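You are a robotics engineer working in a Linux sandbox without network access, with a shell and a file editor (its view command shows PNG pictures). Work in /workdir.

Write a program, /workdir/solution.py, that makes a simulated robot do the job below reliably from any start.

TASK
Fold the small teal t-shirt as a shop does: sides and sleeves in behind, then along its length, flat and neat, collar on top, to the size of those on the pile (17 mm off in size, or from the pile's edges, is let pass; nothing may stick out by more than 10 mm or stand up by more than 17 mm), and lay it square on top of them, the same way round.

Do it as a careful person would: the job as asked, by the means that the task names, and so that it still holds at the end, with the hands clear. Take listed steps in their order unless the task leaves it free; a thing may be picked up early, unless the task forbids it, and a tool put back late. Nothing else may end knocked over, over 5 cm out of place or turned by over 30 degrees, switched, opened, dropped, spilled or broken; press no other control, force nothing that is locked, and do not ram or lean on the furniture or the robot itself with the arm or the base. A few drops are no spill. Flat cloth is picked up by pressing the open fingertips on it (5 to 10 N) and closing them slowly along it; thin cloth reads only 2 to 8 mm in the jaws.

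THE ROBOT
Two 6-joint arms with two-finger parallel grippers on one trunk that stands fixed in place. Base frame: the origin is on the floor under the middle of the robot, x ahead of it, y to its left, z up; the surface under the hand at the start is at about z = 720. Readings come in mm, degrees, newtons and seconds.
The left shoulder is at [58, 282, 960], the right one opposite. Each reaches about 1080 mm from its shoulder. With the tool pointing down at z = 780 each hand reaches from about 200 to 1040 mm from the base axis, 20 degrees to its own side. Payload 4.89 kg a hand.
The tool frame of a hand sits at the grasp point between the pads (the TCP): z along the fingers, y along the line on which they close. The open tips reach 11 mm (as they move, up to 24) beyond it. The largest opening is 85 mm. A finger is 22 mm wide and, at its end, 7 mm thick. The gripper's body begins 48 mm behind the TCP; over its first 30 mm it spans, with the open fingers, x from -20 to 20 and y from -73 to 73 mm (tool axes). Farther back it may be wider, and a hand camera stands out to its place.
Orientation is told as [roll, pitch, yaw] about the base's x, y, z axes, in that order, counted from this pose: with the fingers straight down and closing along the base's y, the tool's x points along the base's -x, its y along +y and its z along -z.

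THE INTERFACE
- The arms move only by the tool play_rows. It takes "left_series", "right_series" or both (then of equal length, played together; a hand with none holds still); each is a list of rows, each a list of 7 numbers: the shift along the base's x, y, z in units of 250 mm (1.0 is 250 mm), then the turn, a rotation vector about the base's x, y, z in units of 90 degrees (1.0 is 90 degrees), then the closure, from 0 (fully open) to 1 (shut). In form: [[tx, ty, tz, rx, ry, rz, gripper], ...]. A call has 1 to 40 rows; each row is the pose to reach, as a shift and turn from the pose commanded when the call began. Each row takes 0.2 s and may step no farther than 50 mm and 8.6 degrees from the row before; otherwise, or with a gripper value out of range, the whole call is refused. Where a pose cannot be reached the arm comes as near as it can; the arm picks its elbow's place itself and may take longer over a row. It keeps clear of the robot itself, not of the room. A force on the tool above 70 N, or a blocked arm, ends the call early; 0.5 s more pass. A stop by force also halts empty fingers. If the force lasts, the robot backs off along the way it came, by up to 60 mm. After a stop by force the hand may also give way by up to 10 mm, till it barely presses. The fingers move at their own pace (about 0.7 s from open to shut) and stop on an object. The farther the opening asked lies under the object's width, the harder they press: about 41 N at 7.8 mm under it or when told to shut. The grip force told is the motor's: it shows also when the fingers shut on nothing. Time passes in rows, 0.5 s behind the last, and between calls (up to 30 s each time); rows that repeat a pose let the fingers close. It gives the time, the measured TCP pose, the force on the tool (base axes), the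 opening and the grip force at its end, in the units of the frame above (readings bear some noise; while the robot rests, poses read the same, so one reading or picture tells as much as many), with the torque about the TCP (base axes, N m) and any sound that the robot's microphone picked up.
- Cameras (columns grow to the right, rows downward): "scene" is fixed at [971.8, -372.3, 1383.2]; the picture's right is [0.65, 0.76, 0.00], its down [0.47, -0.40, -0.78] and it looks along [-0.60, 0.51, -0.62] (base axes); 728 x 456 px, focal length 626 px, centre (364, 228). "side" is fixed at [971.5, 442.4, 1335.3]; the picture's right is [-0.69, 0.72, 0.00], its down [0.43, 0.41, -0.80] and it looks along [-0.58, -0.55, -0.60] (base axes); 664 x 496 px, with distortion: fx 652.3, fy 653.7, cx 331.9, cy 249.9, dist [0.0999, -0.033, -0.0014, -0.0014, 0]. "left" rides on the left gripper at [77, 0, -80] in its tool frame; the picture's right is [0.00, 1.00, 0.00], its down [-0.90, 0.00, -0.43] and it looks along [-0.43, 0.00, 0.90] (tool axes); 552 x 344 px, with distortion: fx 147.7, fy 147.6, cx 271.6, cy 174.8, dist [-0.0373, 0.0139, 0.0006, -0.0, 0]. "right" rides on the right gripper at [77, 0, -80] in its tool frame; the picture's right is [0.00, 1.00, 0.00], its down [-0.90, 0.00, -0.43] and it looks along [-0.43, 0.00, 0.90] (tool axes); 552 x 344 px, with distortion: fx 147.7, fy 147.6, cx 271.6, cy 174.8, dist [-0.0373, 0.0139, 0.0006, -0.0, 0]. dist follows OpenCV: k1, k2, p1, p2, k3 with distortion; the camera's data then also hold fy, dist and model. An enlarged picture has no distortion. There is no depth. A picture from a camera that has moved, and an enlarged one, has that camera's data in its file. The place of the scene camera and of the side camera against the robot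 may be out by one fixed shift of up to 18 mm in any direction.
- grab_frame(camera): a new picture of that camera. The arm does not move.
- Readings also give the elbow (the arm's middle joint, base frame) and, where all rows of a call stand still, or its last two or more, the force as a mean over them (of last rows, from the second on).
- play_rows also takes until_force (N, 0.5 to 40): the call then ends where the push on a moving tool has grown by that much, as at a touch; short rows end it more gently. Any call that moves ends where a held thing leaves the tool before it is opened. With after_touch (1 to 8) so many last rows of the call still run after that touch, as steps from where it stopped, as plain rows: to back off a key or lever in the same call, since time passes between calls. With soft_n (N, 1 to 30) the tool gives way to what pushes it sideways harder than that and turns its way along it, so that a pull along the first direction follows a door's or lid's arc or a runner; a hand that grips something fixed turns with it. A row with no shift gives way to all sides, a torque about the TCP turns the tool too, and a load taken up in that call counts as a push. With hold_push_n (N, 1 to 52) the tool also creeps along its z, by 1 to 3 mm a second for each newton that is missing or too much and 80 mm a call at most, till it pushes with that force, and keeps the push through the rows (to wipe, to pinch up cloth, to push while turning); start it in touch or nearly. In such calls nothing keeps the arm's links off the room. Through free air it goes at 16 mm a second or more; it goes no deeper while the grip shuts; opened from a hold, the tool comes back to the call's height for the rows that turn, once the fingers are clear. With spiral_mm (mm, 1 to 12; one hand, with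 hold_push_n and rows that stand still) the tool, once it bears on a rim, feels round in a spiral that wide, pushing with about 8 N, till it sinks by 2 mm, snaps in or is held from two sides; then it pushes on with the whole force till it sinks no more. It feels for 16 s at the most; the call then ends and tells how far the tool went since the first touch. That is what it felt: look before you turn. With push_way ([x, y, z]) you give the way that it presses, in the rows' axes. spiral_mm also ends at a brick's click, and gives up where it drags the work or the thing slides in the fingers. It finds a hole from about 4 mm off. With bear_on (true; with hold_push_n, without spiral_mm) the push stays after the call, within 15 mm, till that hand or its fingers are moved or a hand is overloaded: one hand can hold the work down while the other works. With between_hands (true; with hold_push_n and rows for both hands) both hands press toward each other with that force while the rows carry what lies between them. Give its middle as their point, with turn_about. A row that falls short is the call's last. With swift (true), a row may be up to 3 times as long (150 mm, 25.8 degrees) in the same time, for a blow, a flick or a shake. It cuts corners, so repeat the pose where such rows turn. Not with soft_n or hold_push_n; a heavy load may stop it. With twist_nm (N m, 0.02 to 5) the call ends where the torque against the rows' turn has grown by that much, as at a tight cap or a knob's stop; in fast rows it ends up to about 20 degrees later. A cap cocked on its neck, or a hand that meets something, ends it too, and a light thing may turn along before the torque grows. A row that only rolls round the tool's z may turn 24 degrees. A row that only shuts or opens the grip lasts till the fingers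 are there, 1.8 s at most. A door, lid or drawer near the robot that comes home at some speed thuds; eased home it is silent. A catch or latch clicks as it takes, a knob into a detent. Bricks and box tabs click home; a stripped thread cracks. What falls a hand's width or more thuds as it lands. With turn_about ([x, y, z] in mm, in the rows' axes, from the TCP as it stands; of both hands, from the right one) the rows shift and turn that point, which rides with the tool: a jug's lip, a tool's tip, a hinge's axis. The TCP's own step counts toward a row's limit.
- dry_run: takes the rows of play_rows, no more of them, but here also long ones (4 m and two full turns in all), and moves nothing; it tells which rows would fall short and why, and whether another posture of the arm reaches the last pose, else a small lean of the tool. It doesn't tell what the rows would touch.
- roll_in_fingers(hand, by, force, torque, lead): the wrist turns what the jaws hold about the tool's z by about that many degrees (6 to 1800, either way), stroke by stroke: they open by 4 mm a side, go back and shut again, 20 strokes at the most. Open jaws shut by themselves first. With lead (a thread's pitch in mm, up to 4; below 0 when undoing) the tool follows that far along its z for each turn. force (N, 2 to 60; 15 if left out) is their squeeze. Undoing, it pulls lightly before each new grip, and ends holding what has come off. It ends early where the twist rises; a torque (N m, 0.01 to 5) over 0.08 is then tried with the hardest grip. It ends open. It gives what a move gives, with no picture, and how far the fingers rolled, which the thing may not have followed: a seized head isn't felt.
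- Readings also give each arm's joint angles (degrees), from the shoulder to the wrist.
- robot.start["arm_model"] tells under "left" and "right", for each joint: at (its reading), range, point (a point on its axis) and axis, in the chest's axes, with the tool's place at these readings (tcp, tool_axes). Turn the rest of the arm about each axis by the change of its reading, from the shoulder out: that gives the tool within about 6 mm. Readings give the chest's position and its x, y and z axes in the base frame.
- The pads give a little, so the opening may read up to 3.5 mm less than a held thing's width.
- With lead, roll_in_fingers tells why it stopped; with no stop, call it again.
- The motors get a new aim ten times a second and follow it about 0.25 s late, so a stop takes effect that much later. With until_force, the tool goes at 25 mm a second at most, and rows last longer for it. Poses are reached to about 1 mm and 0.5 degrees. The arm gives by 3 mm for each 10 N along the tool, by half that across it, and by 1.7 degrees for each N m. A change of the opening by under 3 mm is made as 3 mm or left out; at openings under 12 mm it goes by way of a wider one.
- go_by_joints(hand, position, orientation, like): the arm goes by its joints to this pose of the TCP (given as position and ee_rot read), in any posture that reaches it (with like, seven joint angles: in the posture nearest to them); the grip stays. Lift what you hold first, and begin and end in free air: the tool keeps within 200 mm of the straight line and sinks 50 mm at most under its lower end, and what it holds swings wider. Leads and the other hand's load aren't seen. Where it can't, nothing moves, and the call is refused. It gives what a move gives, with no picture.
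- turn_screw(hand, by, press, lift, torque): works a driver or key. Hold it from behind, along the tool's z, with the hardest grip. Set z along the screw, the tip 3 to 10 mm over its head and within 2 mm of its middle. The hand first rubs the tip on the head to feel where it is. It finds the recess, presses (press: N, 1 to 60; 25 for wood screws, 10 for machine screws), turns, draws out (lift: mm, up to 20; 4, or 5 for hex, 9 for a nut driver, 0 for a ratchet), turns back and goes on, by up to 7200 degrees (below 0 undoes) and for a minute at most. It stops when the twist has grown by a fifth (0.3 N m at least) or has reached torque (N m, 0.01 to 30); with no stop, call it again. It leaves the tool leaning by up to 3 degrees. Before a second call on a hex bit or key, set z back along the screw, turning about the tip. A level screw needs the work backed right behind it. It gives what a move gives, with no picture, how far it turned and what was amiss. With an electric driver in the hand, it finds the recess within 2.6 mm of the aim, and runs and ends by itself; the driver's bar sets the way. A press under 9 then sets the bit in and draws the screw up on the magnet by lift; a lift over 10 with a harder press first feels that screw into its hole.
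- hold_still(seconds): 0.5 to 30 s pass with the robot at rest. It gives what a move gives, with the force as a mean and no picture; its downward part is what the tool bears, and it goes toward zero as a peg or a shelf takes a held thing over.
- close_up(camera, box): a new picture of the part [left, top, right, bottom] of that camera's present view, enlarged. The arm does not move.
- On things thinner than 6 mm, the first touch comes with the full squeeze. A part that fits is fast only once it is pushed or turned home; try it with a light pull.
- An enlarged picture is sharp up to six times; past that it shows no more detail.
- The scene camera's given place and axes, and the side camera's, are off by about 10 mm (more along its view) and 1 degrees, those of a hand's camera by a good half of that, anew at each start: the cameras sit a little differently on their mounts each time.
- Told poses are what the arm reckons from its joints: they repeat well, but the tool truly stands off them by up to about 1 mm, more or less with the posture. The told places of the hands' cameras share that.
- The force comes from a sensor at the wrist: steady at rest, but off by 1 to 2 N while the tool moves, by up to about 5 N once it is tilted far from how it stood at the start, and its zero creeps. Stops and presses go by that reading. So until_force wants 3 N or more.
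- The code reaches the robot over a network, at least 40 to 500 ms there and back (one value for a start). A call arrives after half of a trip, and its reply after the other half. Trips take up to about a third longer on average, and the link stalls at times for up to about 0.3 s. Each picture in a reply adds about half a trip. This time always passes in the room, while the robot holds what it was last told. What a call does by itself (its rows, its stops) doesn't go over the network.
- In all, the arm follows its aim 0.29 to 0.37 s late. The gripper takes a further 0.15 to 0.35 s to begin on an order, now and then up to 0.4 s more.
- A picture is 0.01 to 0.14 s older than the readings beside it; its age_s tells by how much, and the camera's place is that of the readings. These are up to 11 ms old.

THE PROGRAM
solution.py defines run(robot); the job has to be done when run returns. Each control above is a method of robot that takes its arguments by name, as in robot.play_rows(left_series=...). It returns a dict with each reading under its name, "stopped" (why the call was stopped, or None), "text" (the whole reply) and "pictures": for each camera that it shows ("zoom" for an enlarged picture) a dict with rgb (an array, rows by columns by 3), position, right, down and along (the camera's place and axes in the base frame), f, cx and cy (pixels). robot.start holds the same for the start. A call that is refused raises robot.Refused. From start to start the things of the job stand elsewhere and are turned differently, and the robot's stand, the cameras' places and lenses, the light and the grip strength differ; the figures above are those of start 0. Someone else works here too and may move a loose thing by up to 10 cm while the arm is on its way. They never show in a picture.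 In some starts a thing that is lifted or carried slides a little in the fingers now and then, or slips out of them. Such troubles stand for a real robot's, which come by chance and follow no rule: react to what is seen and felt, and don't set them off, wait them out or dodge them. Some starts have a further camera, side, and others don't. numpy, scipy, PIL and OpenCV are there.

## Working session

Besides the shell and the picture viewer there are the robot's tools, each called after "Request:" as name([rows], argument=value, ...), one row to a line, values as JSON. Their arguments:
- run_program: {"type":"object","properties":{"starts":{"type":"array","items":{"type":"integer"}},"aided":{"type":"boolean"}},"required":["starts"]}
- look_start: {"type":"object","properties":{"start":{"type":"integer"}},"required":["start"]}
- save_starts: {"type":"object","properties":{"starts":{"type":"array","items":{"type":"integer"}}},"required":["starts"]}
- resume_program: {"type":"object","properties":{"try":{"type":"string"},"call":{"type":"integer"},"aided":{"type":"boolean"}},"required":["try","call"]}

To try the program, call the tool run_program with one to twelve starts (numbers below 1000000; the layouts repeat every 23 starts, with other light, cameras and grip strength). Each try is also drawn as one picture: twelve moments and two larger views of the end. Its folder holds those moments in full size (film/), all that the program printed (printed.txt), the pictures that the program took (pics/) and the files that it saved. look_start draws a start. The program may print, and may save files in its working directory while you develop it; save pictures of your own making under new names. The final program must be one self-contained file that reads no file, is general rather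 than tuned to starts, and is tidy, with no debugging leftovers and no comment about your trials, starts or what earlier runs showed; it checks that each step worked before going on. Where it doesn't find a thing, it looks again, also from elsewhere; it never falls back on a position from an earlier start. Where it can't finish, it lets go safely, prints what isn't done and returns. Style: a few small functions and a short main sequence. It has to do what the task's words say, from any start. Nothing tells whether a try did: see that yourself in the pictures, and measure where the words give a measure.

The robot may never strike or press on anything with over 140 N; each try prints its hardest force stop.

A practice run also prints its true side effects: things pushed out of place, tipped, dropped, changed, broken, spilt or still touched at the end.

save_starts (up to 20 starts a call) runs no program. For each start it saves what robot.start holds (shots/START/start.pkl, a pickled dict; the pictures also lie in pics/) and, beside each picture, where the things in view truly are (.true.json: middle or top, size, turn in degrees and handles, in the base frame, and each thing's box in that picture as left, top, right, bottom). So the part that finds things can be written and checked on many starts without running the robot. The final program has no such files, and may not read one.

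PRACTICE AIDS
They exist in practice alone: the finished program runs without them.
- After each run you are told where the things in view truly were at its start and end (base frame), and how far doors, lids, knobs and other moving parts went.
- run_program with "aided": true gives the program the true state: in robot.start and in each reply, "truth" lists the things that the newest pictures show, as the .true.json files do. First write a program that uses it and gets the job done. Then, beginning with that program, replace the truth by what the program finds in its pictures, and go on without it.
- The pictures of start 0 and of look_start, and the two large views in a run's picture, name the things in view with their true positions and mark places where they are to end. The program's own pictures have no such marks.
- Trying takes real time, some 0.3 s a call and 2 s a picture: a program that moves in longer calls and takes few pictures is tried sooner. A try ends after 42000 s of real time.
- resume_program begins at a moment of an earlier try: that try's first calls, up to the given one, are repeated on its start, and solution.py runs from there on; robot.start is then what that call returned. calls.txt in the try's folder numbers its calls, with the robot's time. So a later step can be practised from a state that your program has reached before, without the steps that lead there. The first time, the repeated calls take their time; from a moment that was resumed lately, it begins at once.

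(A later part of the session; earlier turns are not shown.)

```bash
cd /workdir/dev; cat p_act.py
```

```text
# ---------------------------------------------------------------- looking

def parked(hand):
    return pose((250, 385 * SIDE[hand]), 300, gap=OPEN)


def approach(arms, spots):
    """Brings hands to these poses from above, once the other hand, unless it holds cloth, has gone aside."""
    ways = {hand: [arms.raised(hand, 90)] + [parked(hand)] * 3 for hand in HANDS if arms.at[hand][6] > 0}
    arms.move({**ways, **{hand: [arms.raised(hand, 90)] * 2 + [spot] * 2 for hand, spot in spots.items()}})


def view_from(arms, hand, spot):
    approach(arms, {hand: spot})
    arms.last_view = arms.picture(hand)
    return arms.last_view


def look(arms, centre, hand=None, z=6, height=385):
    """The shirt's points, seen from above a place, and from places round it till all of the shirt has shown."""
    pictures = []
    for shift in [(0, 0), (-90, 0), (120, 0), (0, -150), (0, 150)]:
        spot = pose(np.add(centre, shift), height, gap=OPEN)
        pictures.append(view_from(arms, hand or max(HANDS, key=lambda h: arms.spare_reach(h, spot)[0]), spot))
        points, complete = shirt_in(arms, pictures, z)
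        if complete:
            break
    if points is None:
        raise Failed('the teal shirt is nowhere to be seen')
    return points


def look_at_pile(arms, centre, height):
    """The pile's box, seen from above a place, or else from places round it."""
    for shift in [(0, 40), (-90, 90), (90, 90), (0, 160)]:
        found = pile_points(arms, view_from(arms, 'right', pose(np.add(centre, shift), 380, gap=OPEN)), height - RIM)
        if found:
            return pile_box(*found)
    raise Failed('the pile was not found')


def pile_height(arms, pictures):
    """How high the pile is, from where the rays to the middle of its top shirt meet."""
    found = [(arms.camera(picture)[0], pile_points(arms, picture, 50)) for picture in pictures]
    rays = np.array([(camera, [*pile_box(*top).centre, 50]) for camera, top in found if top])
    if len(rays) < 2:
        raise Failed("the pile's height could not be measured")
    cameras, middles = rays.swapaxes(0, 1)
    slopes = (middles - cameras) / (middles - cameras)[:, 2:]
    slopes -= slopes.mean(0)
    return 50 + RIM - (slopes * middles).sum() / ((slopes ** 2).sum() + 1e-4)


def first_look(arms):
    """Sets the table frame roughly, with the heap straight ahead; returns the heap's place."""
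    pictures = [dict(arms.robot.start['pictures'][hand], hand=hand) for hand in HANDS]
    for yaw, lean in [(0, -20), (0, 20), (60, 0), (-60, 0), (0, 0)]:
        patches = [shirt_points(arms, p, 25, centre=(600, 0), half=(500, 800)) for p in pictures]
        if any(patch is not None for patch in patches):
            heap = np.vstack([patch for patch in patches if patch is not None]).mean(0)
            edge = find_edge(arms, pictures, heap)
            if edge:
                arms.shift_frame(*edge)
                return np.array([np.linalg.norm(heap - edge[0]), 0])
        arms.move({hand: [pose(arms.at[hand], 385, yaw, (lean, 0), OPEN)] * 2 for hand in HANDS})
        pictures += [arms.picture(hand) for hand in HANDS]
    raise Failed("the shirt and the table's edge were not found")


def look_around(arms, heap):
    """Pictures the table from several sides, calibrates the cameras on that and refines the table frame."""
    pictures = []
    views = [(-60, 215, 385, 0, 0), (0, 190, 330, -75, 0), (0, 230, 260, 0, 14), (0, 250, 340, 65, 0)]
    for x, y, z, yaw, lean in views:
        arms.move({hand: [pose(heap + (x, y * side), z, yaw * side, (lean, 0), OPEN)] * 2
                   for hand, side in SIDE.items()})
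        pictures += [arms.picture(hand) for hand in HANDS]
    calibrate(arms, pictures)
    edge = find_edge(arms, pictures, heap)
    if edge:
        arms.shift_frame(*edge)
    return pictures


def survey(arms):
    """Sets the table frame on the free lane; returns the heap's place, the pile's box and its height."""
    heap = first_look(arms)
    pictures = look_around(arms, heap)
    sightings = [found[0].mean(0) for found in (pile_points(arms, picture, 50) for picture in pictures) if found]
    pile = look_at_pile(arms, np.median(sightings, 0) if sightings else parked('right')[:2], 60)
    half = (abs(pile.axis[0]) * pile.width + abs(pile.axis[1]) * pile.length) / 2
    arms.wall[1] = table_end(arms, pictures[1::2], pile.centre[1] - half - 25) - WALL_GAP
    pictures += [arms.last_view, view_from(arms, 'right', pose(pile.centre + (0, 170), 350, gap=OPEN))]
    height = pile_height(arms, pictures)
    pile = look_at_pile(arms, pile.centre, height)
    leftmost = left_bound(arms, pictures[::2], 200) - SPAN / 2 - 25
    between_arms = (arms.base['left'][1] + arms.base['right'][1]) / 2
    lane = min(max(between_arms, pile.centre[1] + half + SPAN / 2 + 45), leftmost)
    arms.wall[1] -= lane
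    arms.shift_frame((0, lane), 0)
    return heap - (0, lane), pile._replace(centre=pile.centre - (0, lane)), height


# ---------------------------------------------------------------- handling cloth

def over_edge(arms, hand, grip, bite):
    """The pose with the open fingertips pressed down, one on the table and one inside the cloth's edge."""
    z = np.interp(bite.gap, [30, 47], [-0.4, -1.4])
    middle = grip.edge - grip.outward * (bite.depth - bite.gap / 2)
    slants = np.arange(-45, 45.1, 0.5)
    for swing in sorted(range(-75, 76, 15), key=lambda angle: abs(angle - 1)):
        outward = toward(heading(grip.outward) + swing)
        yaw, along, tilt = jaw_yaw(outward, grip.yaw), perp(outward), outward * (grip.lean @ outward - bite.tilt)
        options = np.array([pose(middle, z, yaw, along * slant + tilt, bite.gap) for slant in slants])
        best = np.argmin(arms.shortfall(hand, options, 16) + np.abs(slants - grip.lean @ along) / 9)
        if arms.spare_reach(hand, options[best])[0] > 10:
            return options[best] + pose(along * np.clip(slants[best] / 2, -6, 6), 0)    # slanted, it stands on corners
    raise OutOfReach(f'the {hand} hand does not reach the cloth')


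def seen_closely(arms, hand, grip):
    """The grip, set on the cloth's edge or corner as the hovering hand sees it."""
    points = shirt_points(arms, arms.picture(hand), centre=grip.edge, half=(70, 70), res=1.0)
    if points is not None:
        ahead, aside = (points - grip.edge) @ grip.outward, np.abs((points - grip.edge) @ perp(grip.outward))
        best = np.argmax(ahead - 0.9 * aside - 99 * (aside > 15))
        if -14 < ahead[best] < 30 and aside[best] <= 15:
            return grip._replace(edge=points[best])
    return grip


def touch_down(arms, spots):
    """Lowers the fingertips till they bear on the cloth; returns each hand's push, or None where it was stopped."""
    unloaded = {hand: arms.push(hand) for hand in spots}
    if not arms.move({hand: [spot + pose((0, 0), 18), spot, spot] for hand, spot in spots.items()}, [48, 11, 48]):
        return None
    for _ in range(3):
        light = [hand for hand in spots if arms.push(hand) - unloaded[hand] < 3]
        if light:
            arms.move({hand: [arms.shifted(hand, up=-1.5)] for hand in light})
    return {hand: arms.push(hand) - unloaded[hand] for hand in spots}


def pinch(arms, grips, bite, refine=True):
    """Presses the open fingertips across the cloth's edge, shuts them and lifts a little; retries a miss."""
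    if any(np.linalg.norm(a.edge - b.edge) < 80 for a, b in combinations(grips.values(), 2)):
        raise Mishap('the places to pinch lie too close together')
    for deeper in (0, 5, 10):
        approach(arms, {hand: over_edge(arms, hand, grip, bite) + pose((0, 0), 110) for hand, grip in grips.items()})
        aims = {hand: seen_closely(arms, hand, grip) if refine else grip for hand, grip in grips.items()}
        wider = bite._replace(depth=bite.depth + deeper, gap=bite.gap + deeper)
        pushes = touch_down(arms, {hand: over_edge(arms, hand, grip, wider) for hand, grip in aims.items()})
        if pushes:
            ease = {hand: (-grip.outward * bite.shove, np.clip((pushes[hand] - bite.force) / 3, -2.5, 3))
                    for hand, grip in grips.items()}
            arms.move({hand: [arms.shifted(hand, xy, up), arms.shifted(hand, xy, up, 0), arms.shifted(hand, xy, 17, 0)]
                       for hand, (xy, up) in ease.items()})
            grips = {hand: grip for hand, grip in grips.items() if not arms.holds(hand)}
        if not grips:
            return
    raise Mishap('the cloth could not be pinched')


def let_go(arms, onward, gap=28, up=70):
    """Opens the hands and draws them off the cloth, each along its own way."""
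    arms.move({hand: [arms.shifted(hand, way * far, high, gap) for far, high in [(0, 0), (26, 6), (34, up)]]
               for hand, way in onward.items()})


def carry(arms, ways, step=48):
    """Moves hands that hold cloth, and checks that they got there and still hold it."""
    arrived = arms.move(ways, step)
    if not all(arms.holds(hand) for hand in ways):
        raise Slipped('the shirt slipped from the fingers')
    if not arrived:
        raise Failed('an arm was stopped while carrying the shirt')


def hang_and_lay(arms, span, goal, yaws):
    """Lifts the shirt clear, pulls it taut and drags it in over the table's edge."""
    def abreast(*stations):
        return {hand: [pose((x, goal[1] + side * span / 2), z, yaws[hand], (lean, 0)) for x, z, lean in stations]
                for hand, side in SIDE.items()}

    carry(arms, {hand: [arms.raised(hand, 110), *way] for hand, way in abreast((0, 450, 0)).items()})
    arms.move({hand: [arms.shifted(hand, LEFT * side * 60)] for hand, side in SIDE.items()}, step=3, until_force=3)
    span = arms.at['left'][1] - arms.at['right'][1] - 5
    last = goal[0]
    while last > 0 and not all(arms.reaches(hand, way[0]) for hand, way in abreast((last, 8, -15)).items()):
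        last -= 10
    for out, low in [(-80, 110), (-70, 190), (-50, 260), (-10, 320), (50, 340)]:
        dip = [(out - 10, 380, 0), (out, low, 0), (out + 10 + low, 40, -15)]
        if arms.can_move(abreast(*dip)):
            break
    carry(arms, abreast(*dip, (last, 8, -15)))
    arms.move({hand: [arms.shifted(hand, LEFT * side * -7)] for hand, side in SIDE.items()})    # taut cloth snaps back


def lay_out(arms, span, goal, yaws):
    hang_and_lay(arms, span, goal, yaws)
    let_go(arms, dict.fromkeys(HANDS, AHEAD), 32, 150)


def turn_over(arms, targets, height, bow=(0, 0)):
    """Carries the held edges over in an arc, which may bow aside."""
    reach = max(np.linalg.norm(target[:2] - arms.at[hand][:2]) for hand, target in targets.items())
    share = np.linspace(0, 1, int(reach / 35) + 3)[1:, None]
    along = share / 2 + (1 - np.cos(np.pi * share)) / 4
    arc = pose(bow, height - 16) * np.abs(np.sin(np.pi * share)) ** 0.6
    carry(arms, {hand: list(arms.at[hand] * (1 - along) + target * along + arc) for hand, target in targets.items()})


# ---------------------------------------------------------------- spreading

def take_heap(arms, points):
    """Pinches the two tips of the shirt that lie farthest apart, and returns the distance between the hands."""
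    hull = cv2.convexHull(points.astype(np.float32))[:, 0]
    tips = max(combinations(hull, 2), key=lambda pair: np.linalg.norm(pair[0] - pair[1]))
    tips = sorted(tips, key=lambda tip: -tip[1])
    across = -perp(unit(tips[0] - tips[1]))
    grips = {}
    for hand, tip, inset in zip(HANDS, tips, (20, 28)):
        middle = tip + inset * unit(points[np.linalg.norm(points - tip, axis=1) < 55].mean(0) - tip)
        grips[hand] = Grip(middle, across, heading(across) + FACING[hand], perp(across) * -8 * SIDE[hand])
    pinch(arms, grips, HEAP, refine=False)
    return np.linalg.norm(arms.at['left'][:2] - arms.at['right'][:2])


def hem_corners(points, outward):
    """The corners of the edge that faces this way, by the side they lie on; None where that is no open hem."""
    corners = {hand: extreme(points, outward + LEFT * SIDE[hand] * 0.8) for hand in HANDS}
    return corners if 250 < np.linalg.norm(corners['left'] - corners['right']) < 360 else None


def open_up(arms, points, lane):
    """Shakes the heap out by its tips, then if need be by its sleeves, so that it lies open with the hem near."""
    hang_and_lay(arms, take_heap(arms, points), (400, lane), FACING)
    held = arms.at['left'][:2]
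    let_go(arms, {'left': AHEAD}, 44)
    points = look(arms, (held[0] - 200, held[1]), 'left')
    corners = hem_corners(points, -AHEAD)
    if corners and abs(corners['left'][0] - corners['right'][0]) < 55:
        let_go(arms, {'right': AHEAD}, 32, 150)
        return
    distance = np.linalg.norm(points - held, axis=1)
    sleeve = extreme(points[(distance > 130) & (distance < 205)], unit((-0.3, 1)))
    pinch(arms, {'left': Grip(sleeve + AHEAD * 12, LEFT, 0)}, LOOSE_SLEEVE)
    lay_out(arms, 370, (350, lane), FACING)


def strain(arms, end, lane):
    """How much reach an arm lacks to pinch, with upright fingers, the hem of a strip that was laid to this place."""
    return max(20 - arms.spare_reach(hand, pose((end + 10, lane + 85 * side), 0))[0] for hand, side in SIDE.items())


def hem_place(arms, pile):
    """Where the hem is to lie: far in but in easy reach, with the shirt clear of the pile; or else just far in."""
    def drawback(place):
        end, lane = place
        gap = min(clearance(pile, (x, lane - (SPAN / 2 if x < end - 250 else 165))) for x in range(0, end, 20))
        return (3 * max(0, 50 - gap) + np.interp(strain(arms, end, lane), [30, 110, 125], [0, 50, 200])
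                + np.interp(end, [390, 430, 480], [65, 20, 0]) - 0.1 * lane)

    places = [place for place in product(range(390, 481, 10), range(-100, 1, 10)) if strain(arms, *place) < 125]
    return min(places, key=drawback, default=(430, 0))


def open_hem(points, outward):
    corners = hem_corners(points, outward)
    if not corners:
        raise Mishap('the hem does not lie open')
    return corners


def lay_by_hem(arms, points, way, goal):
    """Takes the hem, which faces this way, by its corners and lays the shirt out again, collar near."""
    corners = open_hem(points, way)
    along = unit(corners['left'] - corners['right'])
    outward = -perp(along) * way[0]
    yaws = dict.fromkeys(HANDS, FACING['left'])         # both cameras away from the pile
    pinch(arms, {hand: Grip(corners[hand] - along * SIDE[hand] * 16, outward, yaws[hand]) for hand in HANDS}, HEM)
    lay_out(arms, 260, goal, yaws)


def turn_by_hem(arms, points, goal):
    """Takes each near hem corner with the opposite hand and lays the shirt out again, collar near, same face up."""
    corners = open_hem(points, -AHEAD)
    outward = perp(unit(corners['left'] - corners['right']))
    first = max(HANDS, key=lambda hand: arms.spare_reach(hand, pose(corners[hand] + AHEAD * 230, 0))[0])
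    second, side = OTHER[first], SIDE[first]
    inward = perp(outward) * -side
    leans = {hand: LEFT * -15 * SIDE[hand] for hand in HANDS}       # these keep the wrists apart
< truncated lines 295-337 >
...hirt with the collar near."""
    body = body_box(points)
    bounds = profile(points, body.centre, body.axis, np.array([-0.4, -0.1, 0.22, 0.48]) * body.length)
    hem, waist, sleeves, collar = np.diff(bounds)[:, 0]
    return body.axis[0] < -0.97 and 420 < body.length < 465 and min(hem, waist) > 270 and sleeves > 315 and collar < 180


def lies_smooth(points):
    """Whether the flat shirt has no pleats and both its sleeves stand well out."""
    body = body_box(points)
    along, across = (points - body.centre) @ body.axis + body.length / 2, (points - body.centre) @ perp(body.axis)
    area = 4 * ((np.abs(across) < 160) & (along < 370)).sum()
    hem = np.ptp(profile(points, body.centre, body.axis, [-0.4 * body.length]))
    return area > AREA and hem > 301 and min(across.max(), -across.min()) > 172


def spread(arms, heap, pile):
    """Brings the shirt to lie flat and face down, collar near; returns its points."""
    goal = hem_place(arms, pile)
    open_up(arms, look(arms, heap, z=8, height=330), goal[1] / 2)
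    points = look(arms, (190, goal[1] / 2))
    if shows_print(arms, arms.last_view):
        lay_by_hem(arms, points, -AHEAD, goal)
    else:
        turn_by_hem(arms, points, goal)
    for tries_left in (2, 1, 0):
        draw_on(arms, goal)
        points = look(arms, (goal[0] - 200, goal[1]))
        if shows_print(arms, arms.last_view):
            raise Mishap('the shirt lies face up')
        if lies_flat(points) and (lies_smooth(points) or not tries_left):
            return points
        if tries_left:
            with suppress(OutOfReach):
                lay_by_hem(arms, points, AHEAD, goal)
    raise Mishap('the shirt does not lie flat')


# ---------------------------------------------------------------- folding

class Side:
    """One hand's half of the flat shirt. Places on it are so far from the collar's end and so far out."""

    def __init__(self, flat, hand, crease):
        self.flat, self.hand, self.crease, self.body = flat, hand, crease, body_box(flat)
        self.collar = self.body.centre + self.body.axis * self.body.length / 2
        self.outward = -perp(self.body.axis) * SIDE[hand]
        self.hip = self.body.length - 55

    def place(self, station, out):
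        return self.collar - self.body.axis * station + self.outward * out

    def station(self, points):
        return (self.collar - points) @ self.body.axis

    def bound(self, points, station):
        """How far out the cloth reaches at this station."""
        bounds = profile(points, self.collar, self.body.axis, np.arange(-15, 16, 5) - station)
        return abs(np.median(bounds[:, HANDS.index(self.hand)]))

    def sleeve_tip(self, points, beyond=0):
        stations = self.station(points)
        return extreme(points[(stations > beyond) & (stations < 200)], self.outward + self.body.axis / 5)


def fold_edge(arms, side, points):
    """Turns the side's edge in, held near the hem."""
    edge = side.bound(points, side.hip)
    spot = pose(side.place(side.hip, edge), 0)
    hand = side.hand if arms.spare_reach(side.hand, spot)[0] > -90 else OTHER[side.hand]
    pinch(arms, {hand: Grip(spot[:2], side.outward, 0)}, SIDE_EDGE)
    target = side.place(side.hip - 4, 2 * side.crease - max(edge, 159) - 2)
    turn_over(arms, {hand: pose(target, 16, arms.at[hand][3], side.outward * 25)}, 50)


def fold_sleeve(arms, side, points, pile):
    """Turns the sleeve in, back to the station that it was dragged from, and draws it on till the crease is right."""
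    hand, outward = side.hand, side.outward
    dragged = np.clip(side.station(side.sleeve_tip(points)) - side.station(side.sleeve_tip(side.flat)), 15, 65)
    tip = side.sleeve_tip(points, 100 + min(dragged, 50))
    inset = max(0, 52 - clearance(pile, tip))
    pinch(arms, {hand: Grip(tip - outward * inset, outward, 0)}, SLEEVE, refine=not inset)
    span = (arms.at[hand][:2] - side.collar) @ outward
    station = side.station(arms.at[hand][:2]) - dragged - 6
    target = pose(side.place(station, 2 * side.crease - span + 20), 24, arms.at[hand][3])
    turn_over(arms, {hand: target}, 80, -side.body.axis * dragged * 0.4)
    for gain, lean in [(1.5, 0), (2, 45)]:
        near = shirt_points(arms, arms.wide_picture(hand), centre=side.place(120, side.crease), half=(130, 70), res=1.0)
        excess = 0 if near is None else side.bound(near, 85) - side.crease
        target = target + pose(-outward * np.clip(gain * excess, 0, 40), 0, 0, outward * lean)
        carry(arms, {hand: [target]})


def fold_side(arms, side, points, pile):
    """Turns one side in, first its edge, then its sleeve, each again if it still sticks out; returns the points."""
    def sticks_out(stations):
        return max(side.bound(points, station) for station in stations) > side.crease + 35

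    for turn, stations in [(fold_edge, [side.hip]), (partial(fold_sleeve, pile=pile), [60, 100, 140, 180])]:
        for _ in range(3):
            if sticks_out(stations):
                with suppress(Slipped):
                    turn(arms, side, points)
                let_go(arms, dict.fromkeys(arms.shut(), -side.outward))
                points = look(arms, side.body.centre, side.hand, z=8)
        if sticks_out(stations):
            raise Mishap(f'the {side.hand} side does not stay folded')
    return points


def fold_sides(arms, flat, pile):
    """Folds both sides in, to the pile's width; returns the strip's points."""
    left = Side(flat, 'left', (pile.width - SPREAD) / 2)
    points = fold_side(arms, left, flat, pile)
    excess = np.mean([left.bound(points, station) for station in (70, 110, 150)]) - left.crease
    return fold_side(arms, Side(flat, 'right', left.crease - np.clip(excess / 2, -4, 5)), points, pile)


def swing_round(arms, strip, goal):
    """Presses on both ends of the strip and slides it round to another place."""
    far = max(HANDS, key=lambda hand: arms.spare_reach(hand, pose(strip.centre - strip.axis * 170, 0))[0])
    ways = {hand: [] for hand in HANDS}
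    for share in np.linspace(0, 1, 5):
        middle, axis = (1 - share) * np.array(strip[:2]) + share * np.array(goal[:2])
        for hand, along, z in [(far, -170, 3), (OTHER[far], 140, 6)]:
            ways[hand].append(pose(middle + unit(axis) * along, z, heading(-axis), gap=47))
    approach(arms, {hand: way[0] + pose((0, 0), 80) for hand, way in ways.items()})
    if touch_down(arms, {hand: way[0] for hand, way in ways.items()}):
        arms.move({hand: [arms.at[hand] + spot - way[0] for spot in way[1:]] for hand, way in ways.items()}, step=12)
    arms.move({hand: [arms.raised(hand, 60), arms.shifted(hand, unit((arms.base[hand] - at[:3])[:2]) * 150, 120)]
               for hand, at in arms.at.items()})


def strip_in_reach(arms, points):
    """The strip's points and box, once it lies square to the robot, so that both hands reach its hem."""
    strip = whole(fit_box(points, -AHEAD, (0.5, 0.87)))
    backward = perp(unit(arms.base['left'] - arms.base['right']))
    if abs(backward[1]) < 0.4:
        return points, strip
    goal = strip._replace(centre=np.array([205, -64 * backward[1]]), axis=backward)
    swing_round(arms, strip, goal)
    points = look(arms, goal.centre, z=8)
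    return points, fit_box(points, backward, (0.5, 0.87))


def fold_length(arms, points, strip, pile):
    """Turns the hem over onto the collar end; returns the packet's box, its axis toward the crease."""
    sideways = {hand: -perp(strip.axis) * SIDE[hand] for hand in HANDS}
    square = {hand: heading(-strip.axis) + FACING[hand] for hand in HANDS}
    crease = strip.centre + strip.axis * (strip.length / 2 - pile.length - 2)
    middle = np.median(profile(points, strip.centre, strip.axis, np.arange(30, 131, 20) - strip.length / 2).mean(1))
    across = (points - strip.centre) @ perp(strip.axis) - middle
    hem = {hand: extreme(points[np.abs(across + SIDE[hand] * 52) < 5], -strip.axis) for hand in HANDS}
    pinch(arms, {hand: Grip(hem[hand], -strip.axis, square[hand], way * -9) for hand, way in sideways.items()}, STRIP)
    held = {hand: at[:2] - 0.18 * at[4:6] for hand, at in arms.at.items()}      # slanted fingers hold by a corner
    apart = (held['left'] - held['right']) @ sideways['left'] - 3
    swings = {hand: at[3] - square[hand] for hand, at in arms.at.items()}
    flaps = {hand: (crease - held[hand]) @ strip.axis - 0.15 * abs(swing) - 1 for hand, swing in swings.items()}
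    yaws = {hand: arms.at[hand][3] - 1.4 * swing for hand, swing in swings.items()}     # a fold mirrors the bite
    turn_over(arms, {hand: pose(crease + strip.axis * flaps[hand] + way * apart / 2, 26, yaws[hand],
                                strip.axis * -35 - way * 9) for hand, way in sideways.items()}, 140)
    let_go(arms, dict.fromkeys(HANDS, strip.axis))
    along = (look(arms, strip.centre + strip.axis * strip.length / 4, z=14, height=300) - strip.centre) @ strip.axis
    ends = np.percentile(along, 1) - 3, max(np.percentile(along, 99.9) + 2, strip.length / 2 - 2)
    if abs(ends[1] - ends[0] - pile.length) > 60:
        raise Mishap('the length fold did not hold')
    return Box(strip.centre + strip.axis * np.mean(ends), -strip.axis, ends[1] - ends[0], strip.width)


def fold(arms, heap, pile):
    """Spreads and folds the shirt, beginning anew after a mishap; returns the packet's box."""
    for tries_left in (2, 1, 0):
        try:
            points = fold_sides(arms, spread(arms, heap, pile), pile)
            return fold_length(arms, *strip_in_reach(arms, points), pile)
        except Mishap as problem:
            if not tries_left:
                raise
            print('Beginning anew:', problem)
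            withdraw(arms)
            heap = look(arms, (220, 0)).mean(0)


# ---------------------------------------------------------------- stacking

def crease_pose(arms, hold, box, along, z, pitch):
    """A pose on the crease. Reach and room are gained by pitching about it, as any other turn would skew the shirt."""
    pitches = np.arange(-19, np.interp(z, [90, 220], [46, 77]), 1.0)
    turns = (Rotation.from_euler('ZYX', [(heading(box.axis), -option, hold.slant) for option in pitches], degrees=True)
             * Rotation.from_euler('z', FACING[hold.hand], degrees=True))
    places = box.centre + np.outer(along + (pitch - pitches) / 4, box.axis)     # from steeper fingers it flops back
    options = np.array([pose(place, z, *attitude(turn)) for place, turn in zip(places, turns)])
    return options[np.argmin(arms.shortfall(hold.hand, options) + np.abs(pitches - pitch) / 9)]


def laying_way(arms, hold, pile, height, length):
    """The poses that hang the shirt's ends over the pile's far edge and draw its crease to the near one."""
    far, near = pile.length / 2 + 25, 24 - length / 2
    return np.array([crease_pose(arms, hold, pile, along, height + up, pitch) for along, up, pitch in [
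        (far - 60, 260, 20), (far, 255, 20), (far, 185, 20),
        (near + 140, 165, 25), (near + 75, 90, 35), (near + 28, 26, 45), (near, 20, 45)]])


def crease_grip(packet, hold):
    return Grip(packet.centre + packet.axis * packet.length / 2, packet.axis,
                heading(packet.axis) + FACING[hold.hand], perp(packet.axis) * hold.slant)


def choose_hold(arms, packet, pile, height):
    """The hand, and its slant, that takes the crease and lays it on the pile with the least strain."""
    costs = {}
    for hold in starmap(Hold, product(HANDS, range(0, -25, -4))):
        with suppress(OutOfReach):
            taken = over_edge(arms, hold.hand, crease_grip(packet, hold), CREASE)
            hold = hold._replace(slant=taken[4:6] @ perp(packet.axis))
            way = laying_way(arms, hold, pile, height, packet.length)
            costs[hold] = (3 * arms.shortfall(hold.hand, way).max() + abs(hold.slant) - way[-1, 4:6] @ pile.axis / 4
                           + 2 * SIDE[hold.hand])
    if not costs:
        raise Failed('no hand reaches the folded shirt')
    return min(costs, key=costs.get)


def stack(arms, packet, pile, height):
    """Lifts the folded shirt by its crease and lays it on the pile from the far edge, so that the collar comes on top."""
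    hold = choose_hold(arms, packet, pile, height)
    pinch(arms, {hold.hand: crease_grip(packet, hold)}, CREASE, refine=False)
    hold = hold._replace(slant=arms.at[hold.hand][4:6] @ perp(packet.axis))
    if hold.hand == 'left':
        arms.move({'right': [pose(arms.base['right'][:2] + (280, 200), 550, gap=OPEN)]})
    carry(arms, {hold.hand: [crease_pose(arms, hold, packet, along, height + up, 0)
                             for along, up in [(80, 70), (30, 190), (30, 260)]]}, 35)
    carry(arms, {hold.hand: list(laying_way(arms, hold, pile, height, packet.length))}, [35, 35, 20] + [22] * 4)
    let_go(arms, {hold.hand: -pile.axis}, 26)


def pat(arms, pile, height):
    """Presses the shirt flat, spot by spot: along its middle first, then along its sides."""
    yaw = heading(pile.axis) + FACING['right']
    for across, z in [(-25, 7), (25, 7), (-75, 5), (75, 5)]:
        spots = [pose(pile.centre + pile.axis * along + perp(pile.axis) * across, height, yaw, gap=45)
                 for along in (-74, -46, 32, 60)]
        approach(arms, {'right': spots[0] + pose((0, 0), 55)})
        arms.move({'right': [spot + pose((0, 0), up) for spot in spots for up in (48, z, z, 48)]}, [48, 22, 48, 48] * 4)


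def check_result(arms, pile, height):
    points = look(arms, pile.centre + (0, 30), 'right', z=height + 12, height=380) - pile.centre
    for way, size in [(pile.axis, pile.length), (perp(pile.axis), pile.width)]:
        ends = np.percentile(points @ way, (0.1, 99.9))
        if max(abs(ends[1] - ends[0] - size), *np.abs(np.abs(ends) - size / 2)) > TOLERANCE:
            raise Failed("the shirt lies on the pile, but is off the pile's size or edges")
    if not shows_print(arms, arms.last_view):
        raise Failed('the shirt lies on the pile, but not with its front on top')


def withdraw(arms):
    """Sets down what the hands still hold and takes them clear."""
    holding = arms.shut()
    if holding:
        to_lane = (200, 0) - np.mean([arms.at[hand][:2] for hand in holding], 0)
        if min(arms.at[hand][2] for hand in holding) > 120:
            arms.move({hand: [arms.shifted(hand, to_lane), arms.shifted(hand, to_lane, 90 - arms.at[hand][2])]
                       for hand in holding})
        arms.move({hand: [arms.shifted(hand, gap=40)] * 2 for hand in holding})
    arms.move({hand: [arms.raised(hand, 150), parked(hand)] for hand in HANDS})


def run(robot):
    arms = Arms(robot)
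    try:
        heap, pile, height = survey(arms)
        packet = fold(arms, heap, pile)
        pile = look_at_pile(arms, pile.centre, height)
        stack(arms, packet, pile, height)
        pat(arms, pile, height)
        check_result(arms, pile, height)
    except (Failed, robot.Refused) as problem:
        print('Not done:', problem)
    withdraw(arms)
```

```bash
cd /workdir/dev; sed -n 286,342p p_act.py; echo ------; diff p_act_029.py p_act.py
```

```text
def turn_by_hem(arms, points, goal):
    """Takes each near hem corner with the opposite hand and lays the shirt out again, collar near, same face up."""
    corners = open_hem(points, -AHEAD)
    outward = perp(unit(corners['left'] - corners['right']))
    first = max(HANDS, key=lambda hand: arms.spare_reach(hand, pose(corners[hand] + AHEAD * 230, 0))[0])
    second, side = OTHER[first], SIDE[first]
    inward = perp(outward) * -side
    leans = {hand: LEFT * -15 * SIDE[hand] for hand in HANDS}       # these keep the wrists apart
    pinch(arms, {first: Grip(corners[second] + inward * 16, outward, FACING[first])}, HEM)
    yaw, bearing = arms.at[first][3], heading(-inward)
    carry(arms, {first: [pose(corners[first] + toward(bearing + turn) * radius, z, yaw + turn, leans[first])
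                         for turn, radius, z in [(12 * side, 265, 70), (45 * side, 230, 130), (85 * side, 230, 120)]]})
    near = shirt_points(arms, view_from(arms, second, pose(corners[first], 150, FACING[first], leans[second], 32)),
                        centre=corners[first], half=(90, 90), res=1.0)
    corner = corners[first] if near is None else extreme(near, outward + inward * 0.6)
    pinch(arms, {second: Grip(corner - inward * 16, outward, FACING[first], leans[second])}, HEM)
    middle = (arms.at[first][:2] + arms.at[second][:2]) / 2
    carry(arms, {hand: [pose(middle + toward(side * angle) * radius, z, side * yaw, leans[hand] * (1 - angle / 90))
                        for angle, z, yaw in [(0, 200, first_yaw), (45, 380, 45), (90, 450, 90)]]
                 for hand, radius, first_yaw in [(first, 115, 0), (second, -115, -40)]})
    lay_out(arms, 260, goal, dict.fromkeys(HANDS, FACING[second]))


def draw_on(arms, goal):
    """Slides the shirt on by the middle of its hem, where the hands have had to let it go short of its place."""
    short = goal[0] + 34 - arms.at['left'][0]
    if short > 30 and arms.at['left'][2] < 200:
        spot = pose((goal[0] - short - 25, goal[1]), 1.5, gap=OPEN)
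        approach(arms, {'right': spot + pose((0, 0), 80)})
        if touch_down(arms, {'right': spot}):
            arms.move({'right': [arms.shifted('right', AHEAD * short), arms.shifted('right', AHEAD * short, 60)]}, [12, 48])


def whole(box):
    """The shirt's box, made up by what of its collar end hangs over the table's edge."""
    hidden = np.clip(LENGTH - box.length, 0, 90) * ((box.centre + box.axis * box.length / 2)[0] < -10)
    return box._replace(centre=box.centre + box.axis * hidden / 2, length=box.length + hidden)


def body_box(points):
    """The flat shirt's box, its axis from the middle of the hem end to the middle of the collar, where that shows."""
    box = fit_box(points, -AHEAD, (0.1, 0.5))
    stations = np.array([-0.3 * box.length, box.length / 2 - 20])
    middle = profile(points, box.centre, box.axis, stations).mean(1)
    slope = np.diff(middle)[0] / np.diff(stations)[0] * (box.length > LENGTH - 15)
    return whole(box._replace(centre=box.centre + perp(box.axis) * (middle[0] - slope * stations[0]),
                              axis=unit(box.axis + slope * perp(box.axis))))


def lies_flat(points):
    """Whether the outline is that of a spread t-shirt with the collar near."""
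    body = body_box(points)
    bounds = profile(points, body.centre, body.axis, np.array([-0.4, -0.1, 0.22, 0.48]) * body.length)
    hem, waist, sleeves, collar = np.diff(bounds)[:, 0]
    return body.axis[0] < -0.97 and 420 < body.length < 465 and min(hem, waist) > 270 and sleeves > 315 and collar < 180

------
120c120
<     raise Mishap(f'the {hand} hand does not reach the cloth')
---
>     raise OutOfReach(f'the {hand} hand does not reach the cloth')
266,270c266,267
<     places = [(end, lane) for end, lane in product(range(390, 481, 10), range(-100, 1, 10))
<               if all(arms.reaches(hand, pose((end, lane + 145 * side), 8)) for hand, side in SIDE.items())]
<     if not places:
<         raise Failed('the arms do not both reach far enough over the table to fold the shirt')
<     return min([place for place in places if strain(arms, *place) < 125], key=drawback, default=max(places))
---
>     places = [place for place in product(range(390, 481, 10), range(-100, 1, 10)) if strain(arms, *place) < 125]
>     return min(places, key=drawback, default=(430, 0))
285,286c282,284
<     pinch(arms, {hand: Grip(corners[hand] - along * SIDE[hand] * 16, outward, FACING[hand]) for hand in HANDS}, HEM)
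<     lay_out(arms, 260, goal, FACING)
---
>     yaws = dict.fromkeys(HANDS, FACING['left'])         # both cameras away from the pile
>     pinch(arms, {hand: Grip(corners[hand] - along * SIDE[hand] * 16, outward, yaws[hand]) for hand in HANDS}, HEM)
>     lay_out(arms, 260, goal, yaws)
311a310,319
> def draw_on(arms, goal):
>     """Slides the shirt on by the middle of its hem, where the hands have had to let it go short of its place."""
>     short = goal[0] + 34 - arms.at['left'][0]
>     if short > 30 and arms.at['left'][2] < 200:
>         spot = pose((goal[0] - short - 25, goal[1]), 1.5, gap=OPEN)
>         approach(arms, {'right': spot + pose((0, 0), 80)})
>         if touch_down(arms, {'right': spot}):
>             arms.move({'right': [arms.shifted('right', AHEAD * short), arms.shifted('right', AHEAD * short, 60)]}, [12, 48])
> 
> 
354a363
>         draw_on(arms, goal)
361c370,371
<             lay_by_hem(arms, points, AHEAD, goal)
---
>             with suppress(OutOfReach):
>                 lay_by_hem(arms, points, AHEAD, goal)
394,396c404,408
<     hand, edge = side.hand, side.bound(points, side.hip)
<     pinch(arms, {hand: Grip(side.place(side.hip, edge), side.outward, 0)}, SIDE_EDGE)
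<     target = side.place(side.hip - 4, 2 * side.crease - max(edge, 159) + 6)
---
>     edge = side.bound(points, side.hip)
>     spot = pose(side.place(side.hip, edge), 0)
>     hand = side.hand if arms.spare_reach(side.hand, spot)[0] > -90 else OTHER[side.hand]
>     pinch(arms, {hand: Grip(spot[:2], side.outward, 0)}, SIDE_EDGE)
>     target = side.place(side.hip - 4, 2 * side.crease - max(edge, 159) - 2)
428c440
<                 let_go(arms, {side.hand: -side.outward})
---
>                 let_go(arms, dict.fromkeys(arms.shut(), -side.outward))
510,515c522,524
< def crease_pose(arms, hand, box, along, z, pitch, hold):
<     """A pose on the crease. Reach and room are gained by pitching about it, as any other turn would skew the layers."""
<     skew = hold.skew * toward(np.interp(z, [90, 125], [0, 90]))
<     place = box.centre + box.axis * (along - skew[0]) + perp(box.axis) * hold.across
<     pitch = min(pitch, hold.pitch)
<     pitches = np.arange(pitch - 15, np.interp(z, [0, 220], [46, 77]), 1.5)
---
> def crease_pose(arms, hold, box, along, z, pitch):
>     """A pose on the crease. Reach and room are gained by pitching about it, as any other turn would skew the shirt."""
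>     pitches = np.arange(-19, np.interp(z, [90, 220], [46, 77]), 1.0)
517,519c526,529
<              * Rotation.from_euler('z', FACING[hand], degrees=True))
<     options = np.array([pose(place, z + skew[1], *attitude(turn)) for turn in turns])
<     return options[np.argmin(arms.shortfall(hand, options) + np.abs(pitches - pitch) / 9)]
---
>              * Rotation.from_euler('z', FACING[hold.hand], degrees=True))
>     places = box.centre + np.outer(along + (pitch - pitches) / 4, box.axis)     # from steeper fingers it flops back
>     options = np.array([pose(place, z, *attitude(turn)) for place, turn in zip(places, turns)])
>     return options[np.argmin(arms.shortfall(hold.hand, options) + np.abs(pitches - pitch) / 9)]
522c532
< def laying_way(arms, hand, pile, height, length, hold, lack=0):
---
> def laying_way(arms, hold, pile, height, length):
524,526c534,536
<     far, near = pile.length / 2 + 25 - 1.3 * lack, 24 - length / 2
<     return np.array([crease_pose(arms, hand, pile, along, height + up, pitch, hold) for along, up, pitch in [
<         (far - 60, 260, 20), (far, 255, 20), (far, 185 + min(50, 2 * lack), 20),
---
>     far, near = pile.length / 2 + 25, 24 - length / 2
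>     return np.array([crease_pose(arms, hold, pile, along, height + up, pitch) for along, up, pitch in [
>         (far - 60, 260, 20), (far, 255, 20), (far, 185, 20),
530,583c540,557
< def crease_grip(packet, hand, hold):
<     return Grip(packet.centre + packet.axis * packet.length / 2 + perp(packet.axis) * hold.across, packet.axis,
<                 heading(packet.axis) + FACING[hand], perp(packet.axis) * hold.slant)
< 
< 
< def choose_holds(arms, packet, pile, height):
<     """How the hands hold the crease, slanted as little as lets them lay it; also how much reach or room each lacks."""
<     def feasible(hand, hold):
<         slant = over_edge(arms, hand, crease_grip(packet, hand, hold), CREASE)[4:6] @ perp(packet.axis)
<         hold = hold._replace(slant=slant)
<         return hold, arms.shortfall(hand, laying_way(arms, hand, pile, height, pile.length, hold)).max()
< 
<     def best(hand, *choices):
<         options = [feasible(hand, hold) for hold in starmap(Hold, product(*choices))]
<         return min(options, key=lambda option: option[1] - option[0].pitch + abs(option[0].across) / 99)
< 
<     right, cramped = best('right', range(5, -29, -3), (45, 3), (-66,))
<     left, lack = best('left', np.arange(np.clip(right.slant - 10, -30, -5), -31, -3), (right.pitch,), (66, 78))
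<     return {'left': left, 'right': right}, {'left': lack, 'right': cramped}
< 
< 
< def slide_pile(arms, pile, height, shift):
<     """Slides the whole pile a little, with the fingertips pressed on its middle."""
<     spot = pose(pile.centre - shift / 2, height, heading(pile.axis), gap=OPEN)
<     approach(arms, {'right': spot + pose((0, 0), 60)})
<     arms.move({'right': [spot + pose((0, 0), 25)]})
<     arms.move({'right': [spot + pose((0, 0), -25)]}, step=3, until_force=3)
<     arms.move({'right': [arms.at['right']] * 4 + [arms.shifted('right', shift)]}, step=8, hold_push_n=8)
<     arms.resync('right')
<     arms.move({'right': [arms.shifted('right', up=60)]})
<     return look_at_pile(arms, pile.centre + shift, height)
< 
< 
< def bring_in_reach(arms, packet, pile, height):
<     """Finds the pile again, and slides it a little where an arm lacks the reach or the room to lay the shirt on it."""
<     pile = look_at_pile(arms, pile.centre, height)
<     lack = choose_holds(arms, packet, pile, height)[1]
<     wanted = unit(arms.base['left'][:2] - pile.centre) * lack['left'] + LEFT * lack['right']
<     goal = pile.centre + unit(wanted) * min(np.linalg.norm(wanted) + 8, NUDGE)
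<     for _ in range(2):
<         if np.linalg.norm(wanted) > 12 and np.linalg.norm(goal - pile.centre) > 8:
<             pile = slide_pile(arms, pile, height, goal - pile.centre)
<     return pile
< 
< 
< def lift_packet(arms, packet, height, holds):
<     """Pinches the crease and lifts the folded shirt till it hangs clear of the pile; returns the holds as taken."""
<     pinch(arms, {hand: crease_grip(packet, hand, hold) for hand, hold in holds.items()}, CREASE, refine=False)
<     middle, sideways = np.mean([arms.at[hand][:2] for hand in HANDS], 0), perp(packet.axis)
<     holds = {hand: Hold(at[4:6] @ sideways, holds[hand].pitch, (at[:2] - packet.centre) @ sideways,
<                         (at[:2] - middle) @ packet.axis) for hand, at in arms.at.items()}
<     carry(arms, {hand: [crease_pose(arms, hand, packet, along, height + up, 0, hold)
<                         for along, up in [(80, 70), (30, 190), (30, 260)]] for hand, hold in holds.items()}, 35)
<     return holds
---
> def crease_grip(packet, hold):
>     return Grip(packet.centre + packet.axis * packet.length / 2, packet.axis,
>                 heading(packet.axis) + FACING[hold.hand], perp(packet.axis) * hold.slant)
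> 
> 
> def choose_hold(arms, packet, pile, height):
>     """The hand, and its slant, that takes the crease and lays it on the pile with the least strain."""
>     costs = {}
>     for hold in starmap(Hold, product(HANDS, range(0, -25, -4))):
>         with suppress(OutOfReach):
>             taken = over_edge(arms, hold.hand, crease_grip(packet, hold), CREASE)
>             hold = hold._replace(slant=taken[4:6] @ perp(packet.axis))
>             way = laying_way(arms, hold, pile, height, packet.length)
>             costs[hold] = (3 * arms.shortfall(hold.hand, way).max() + abs(hold.slant) - way[-1, 4:6] @ pile.axis / 4
>                            + 2 * SIDE[hold.hand])
>     if not costs:
>         raise Failed('no hand reaches the folded shirt')
>     return min(costs, key=costs.get)
587,595c561,570
<     """Lays the folded shirt on the pile from the far edge, so that the collar comes on top."""
<     holds, lack = choose_holds(arms, packet, pile, height)
<     holds = lift_packet(arms, packet, height, holds)
<     sway = 1.5 + min(5, lack['right'] / 8) - 0.18 * holds['right'].slant    # slanted fingers push the cloth aside
<     aim = pile._replace(centre=pile.centre + perp(pile.axis) * sway)
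<     carry(arms, {hand: list(laying_way(arms, hand, aim, height, packet.length, hold, lack['left']))
<                  for hand, hold in holds.items()}, [35, 35, 20] + [22] * 4)
<     let_go(arms, dict.fromkeys(HANDS, -pile.axis), 26, 8)
<     arms.move({'left': [arms.shifted('left', LEFT * 50, 70)], 'right': [arms.shifted('right', up=70)]})
---
>     """Lifts the folded shirt by its crease and lays it on the pile from the far edge, so that the collar comes on top."""
>     hold = choose_hold(arms, packet, pile, height)
>     pinch(arms, {hold.hand: crease_grip(packet, hold)}, CREASE, refine=False)
>     hold = hold._replace(slant=arms.at[hold.hand][4:6] @ perp(packet.axis))
>     if hold.hand == 'left':
>         arms.move({'right': [pose(arms.base['right'][:2] + (280, 200), 550, gap=OPEN)]})
>     carry(arms, {hold.hand: [crease_pose(arms, hold, packet, along, height + up, 0)
>                              for along, up in [(80, 70), (30, 190), (30, 260)]]}, 35)
>     carry(arms, {hold.hand: list(laying_way(arms, hold, pile, height, packet.length))}, [35, 35, 20] + [22] * 4)
>     let_go(arms, {hold.hand: -pile.axis}, 26)
620c595
<     holding = [hand for hand in HANDS if arms.at[hand][6] == 0]
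---
>     holding = arms.shut()
635c610
<         pile = bring_in_reach(arms, packet, pile, height)
---
>         pile = look_at_pile(arms, pile.centre, height)
```

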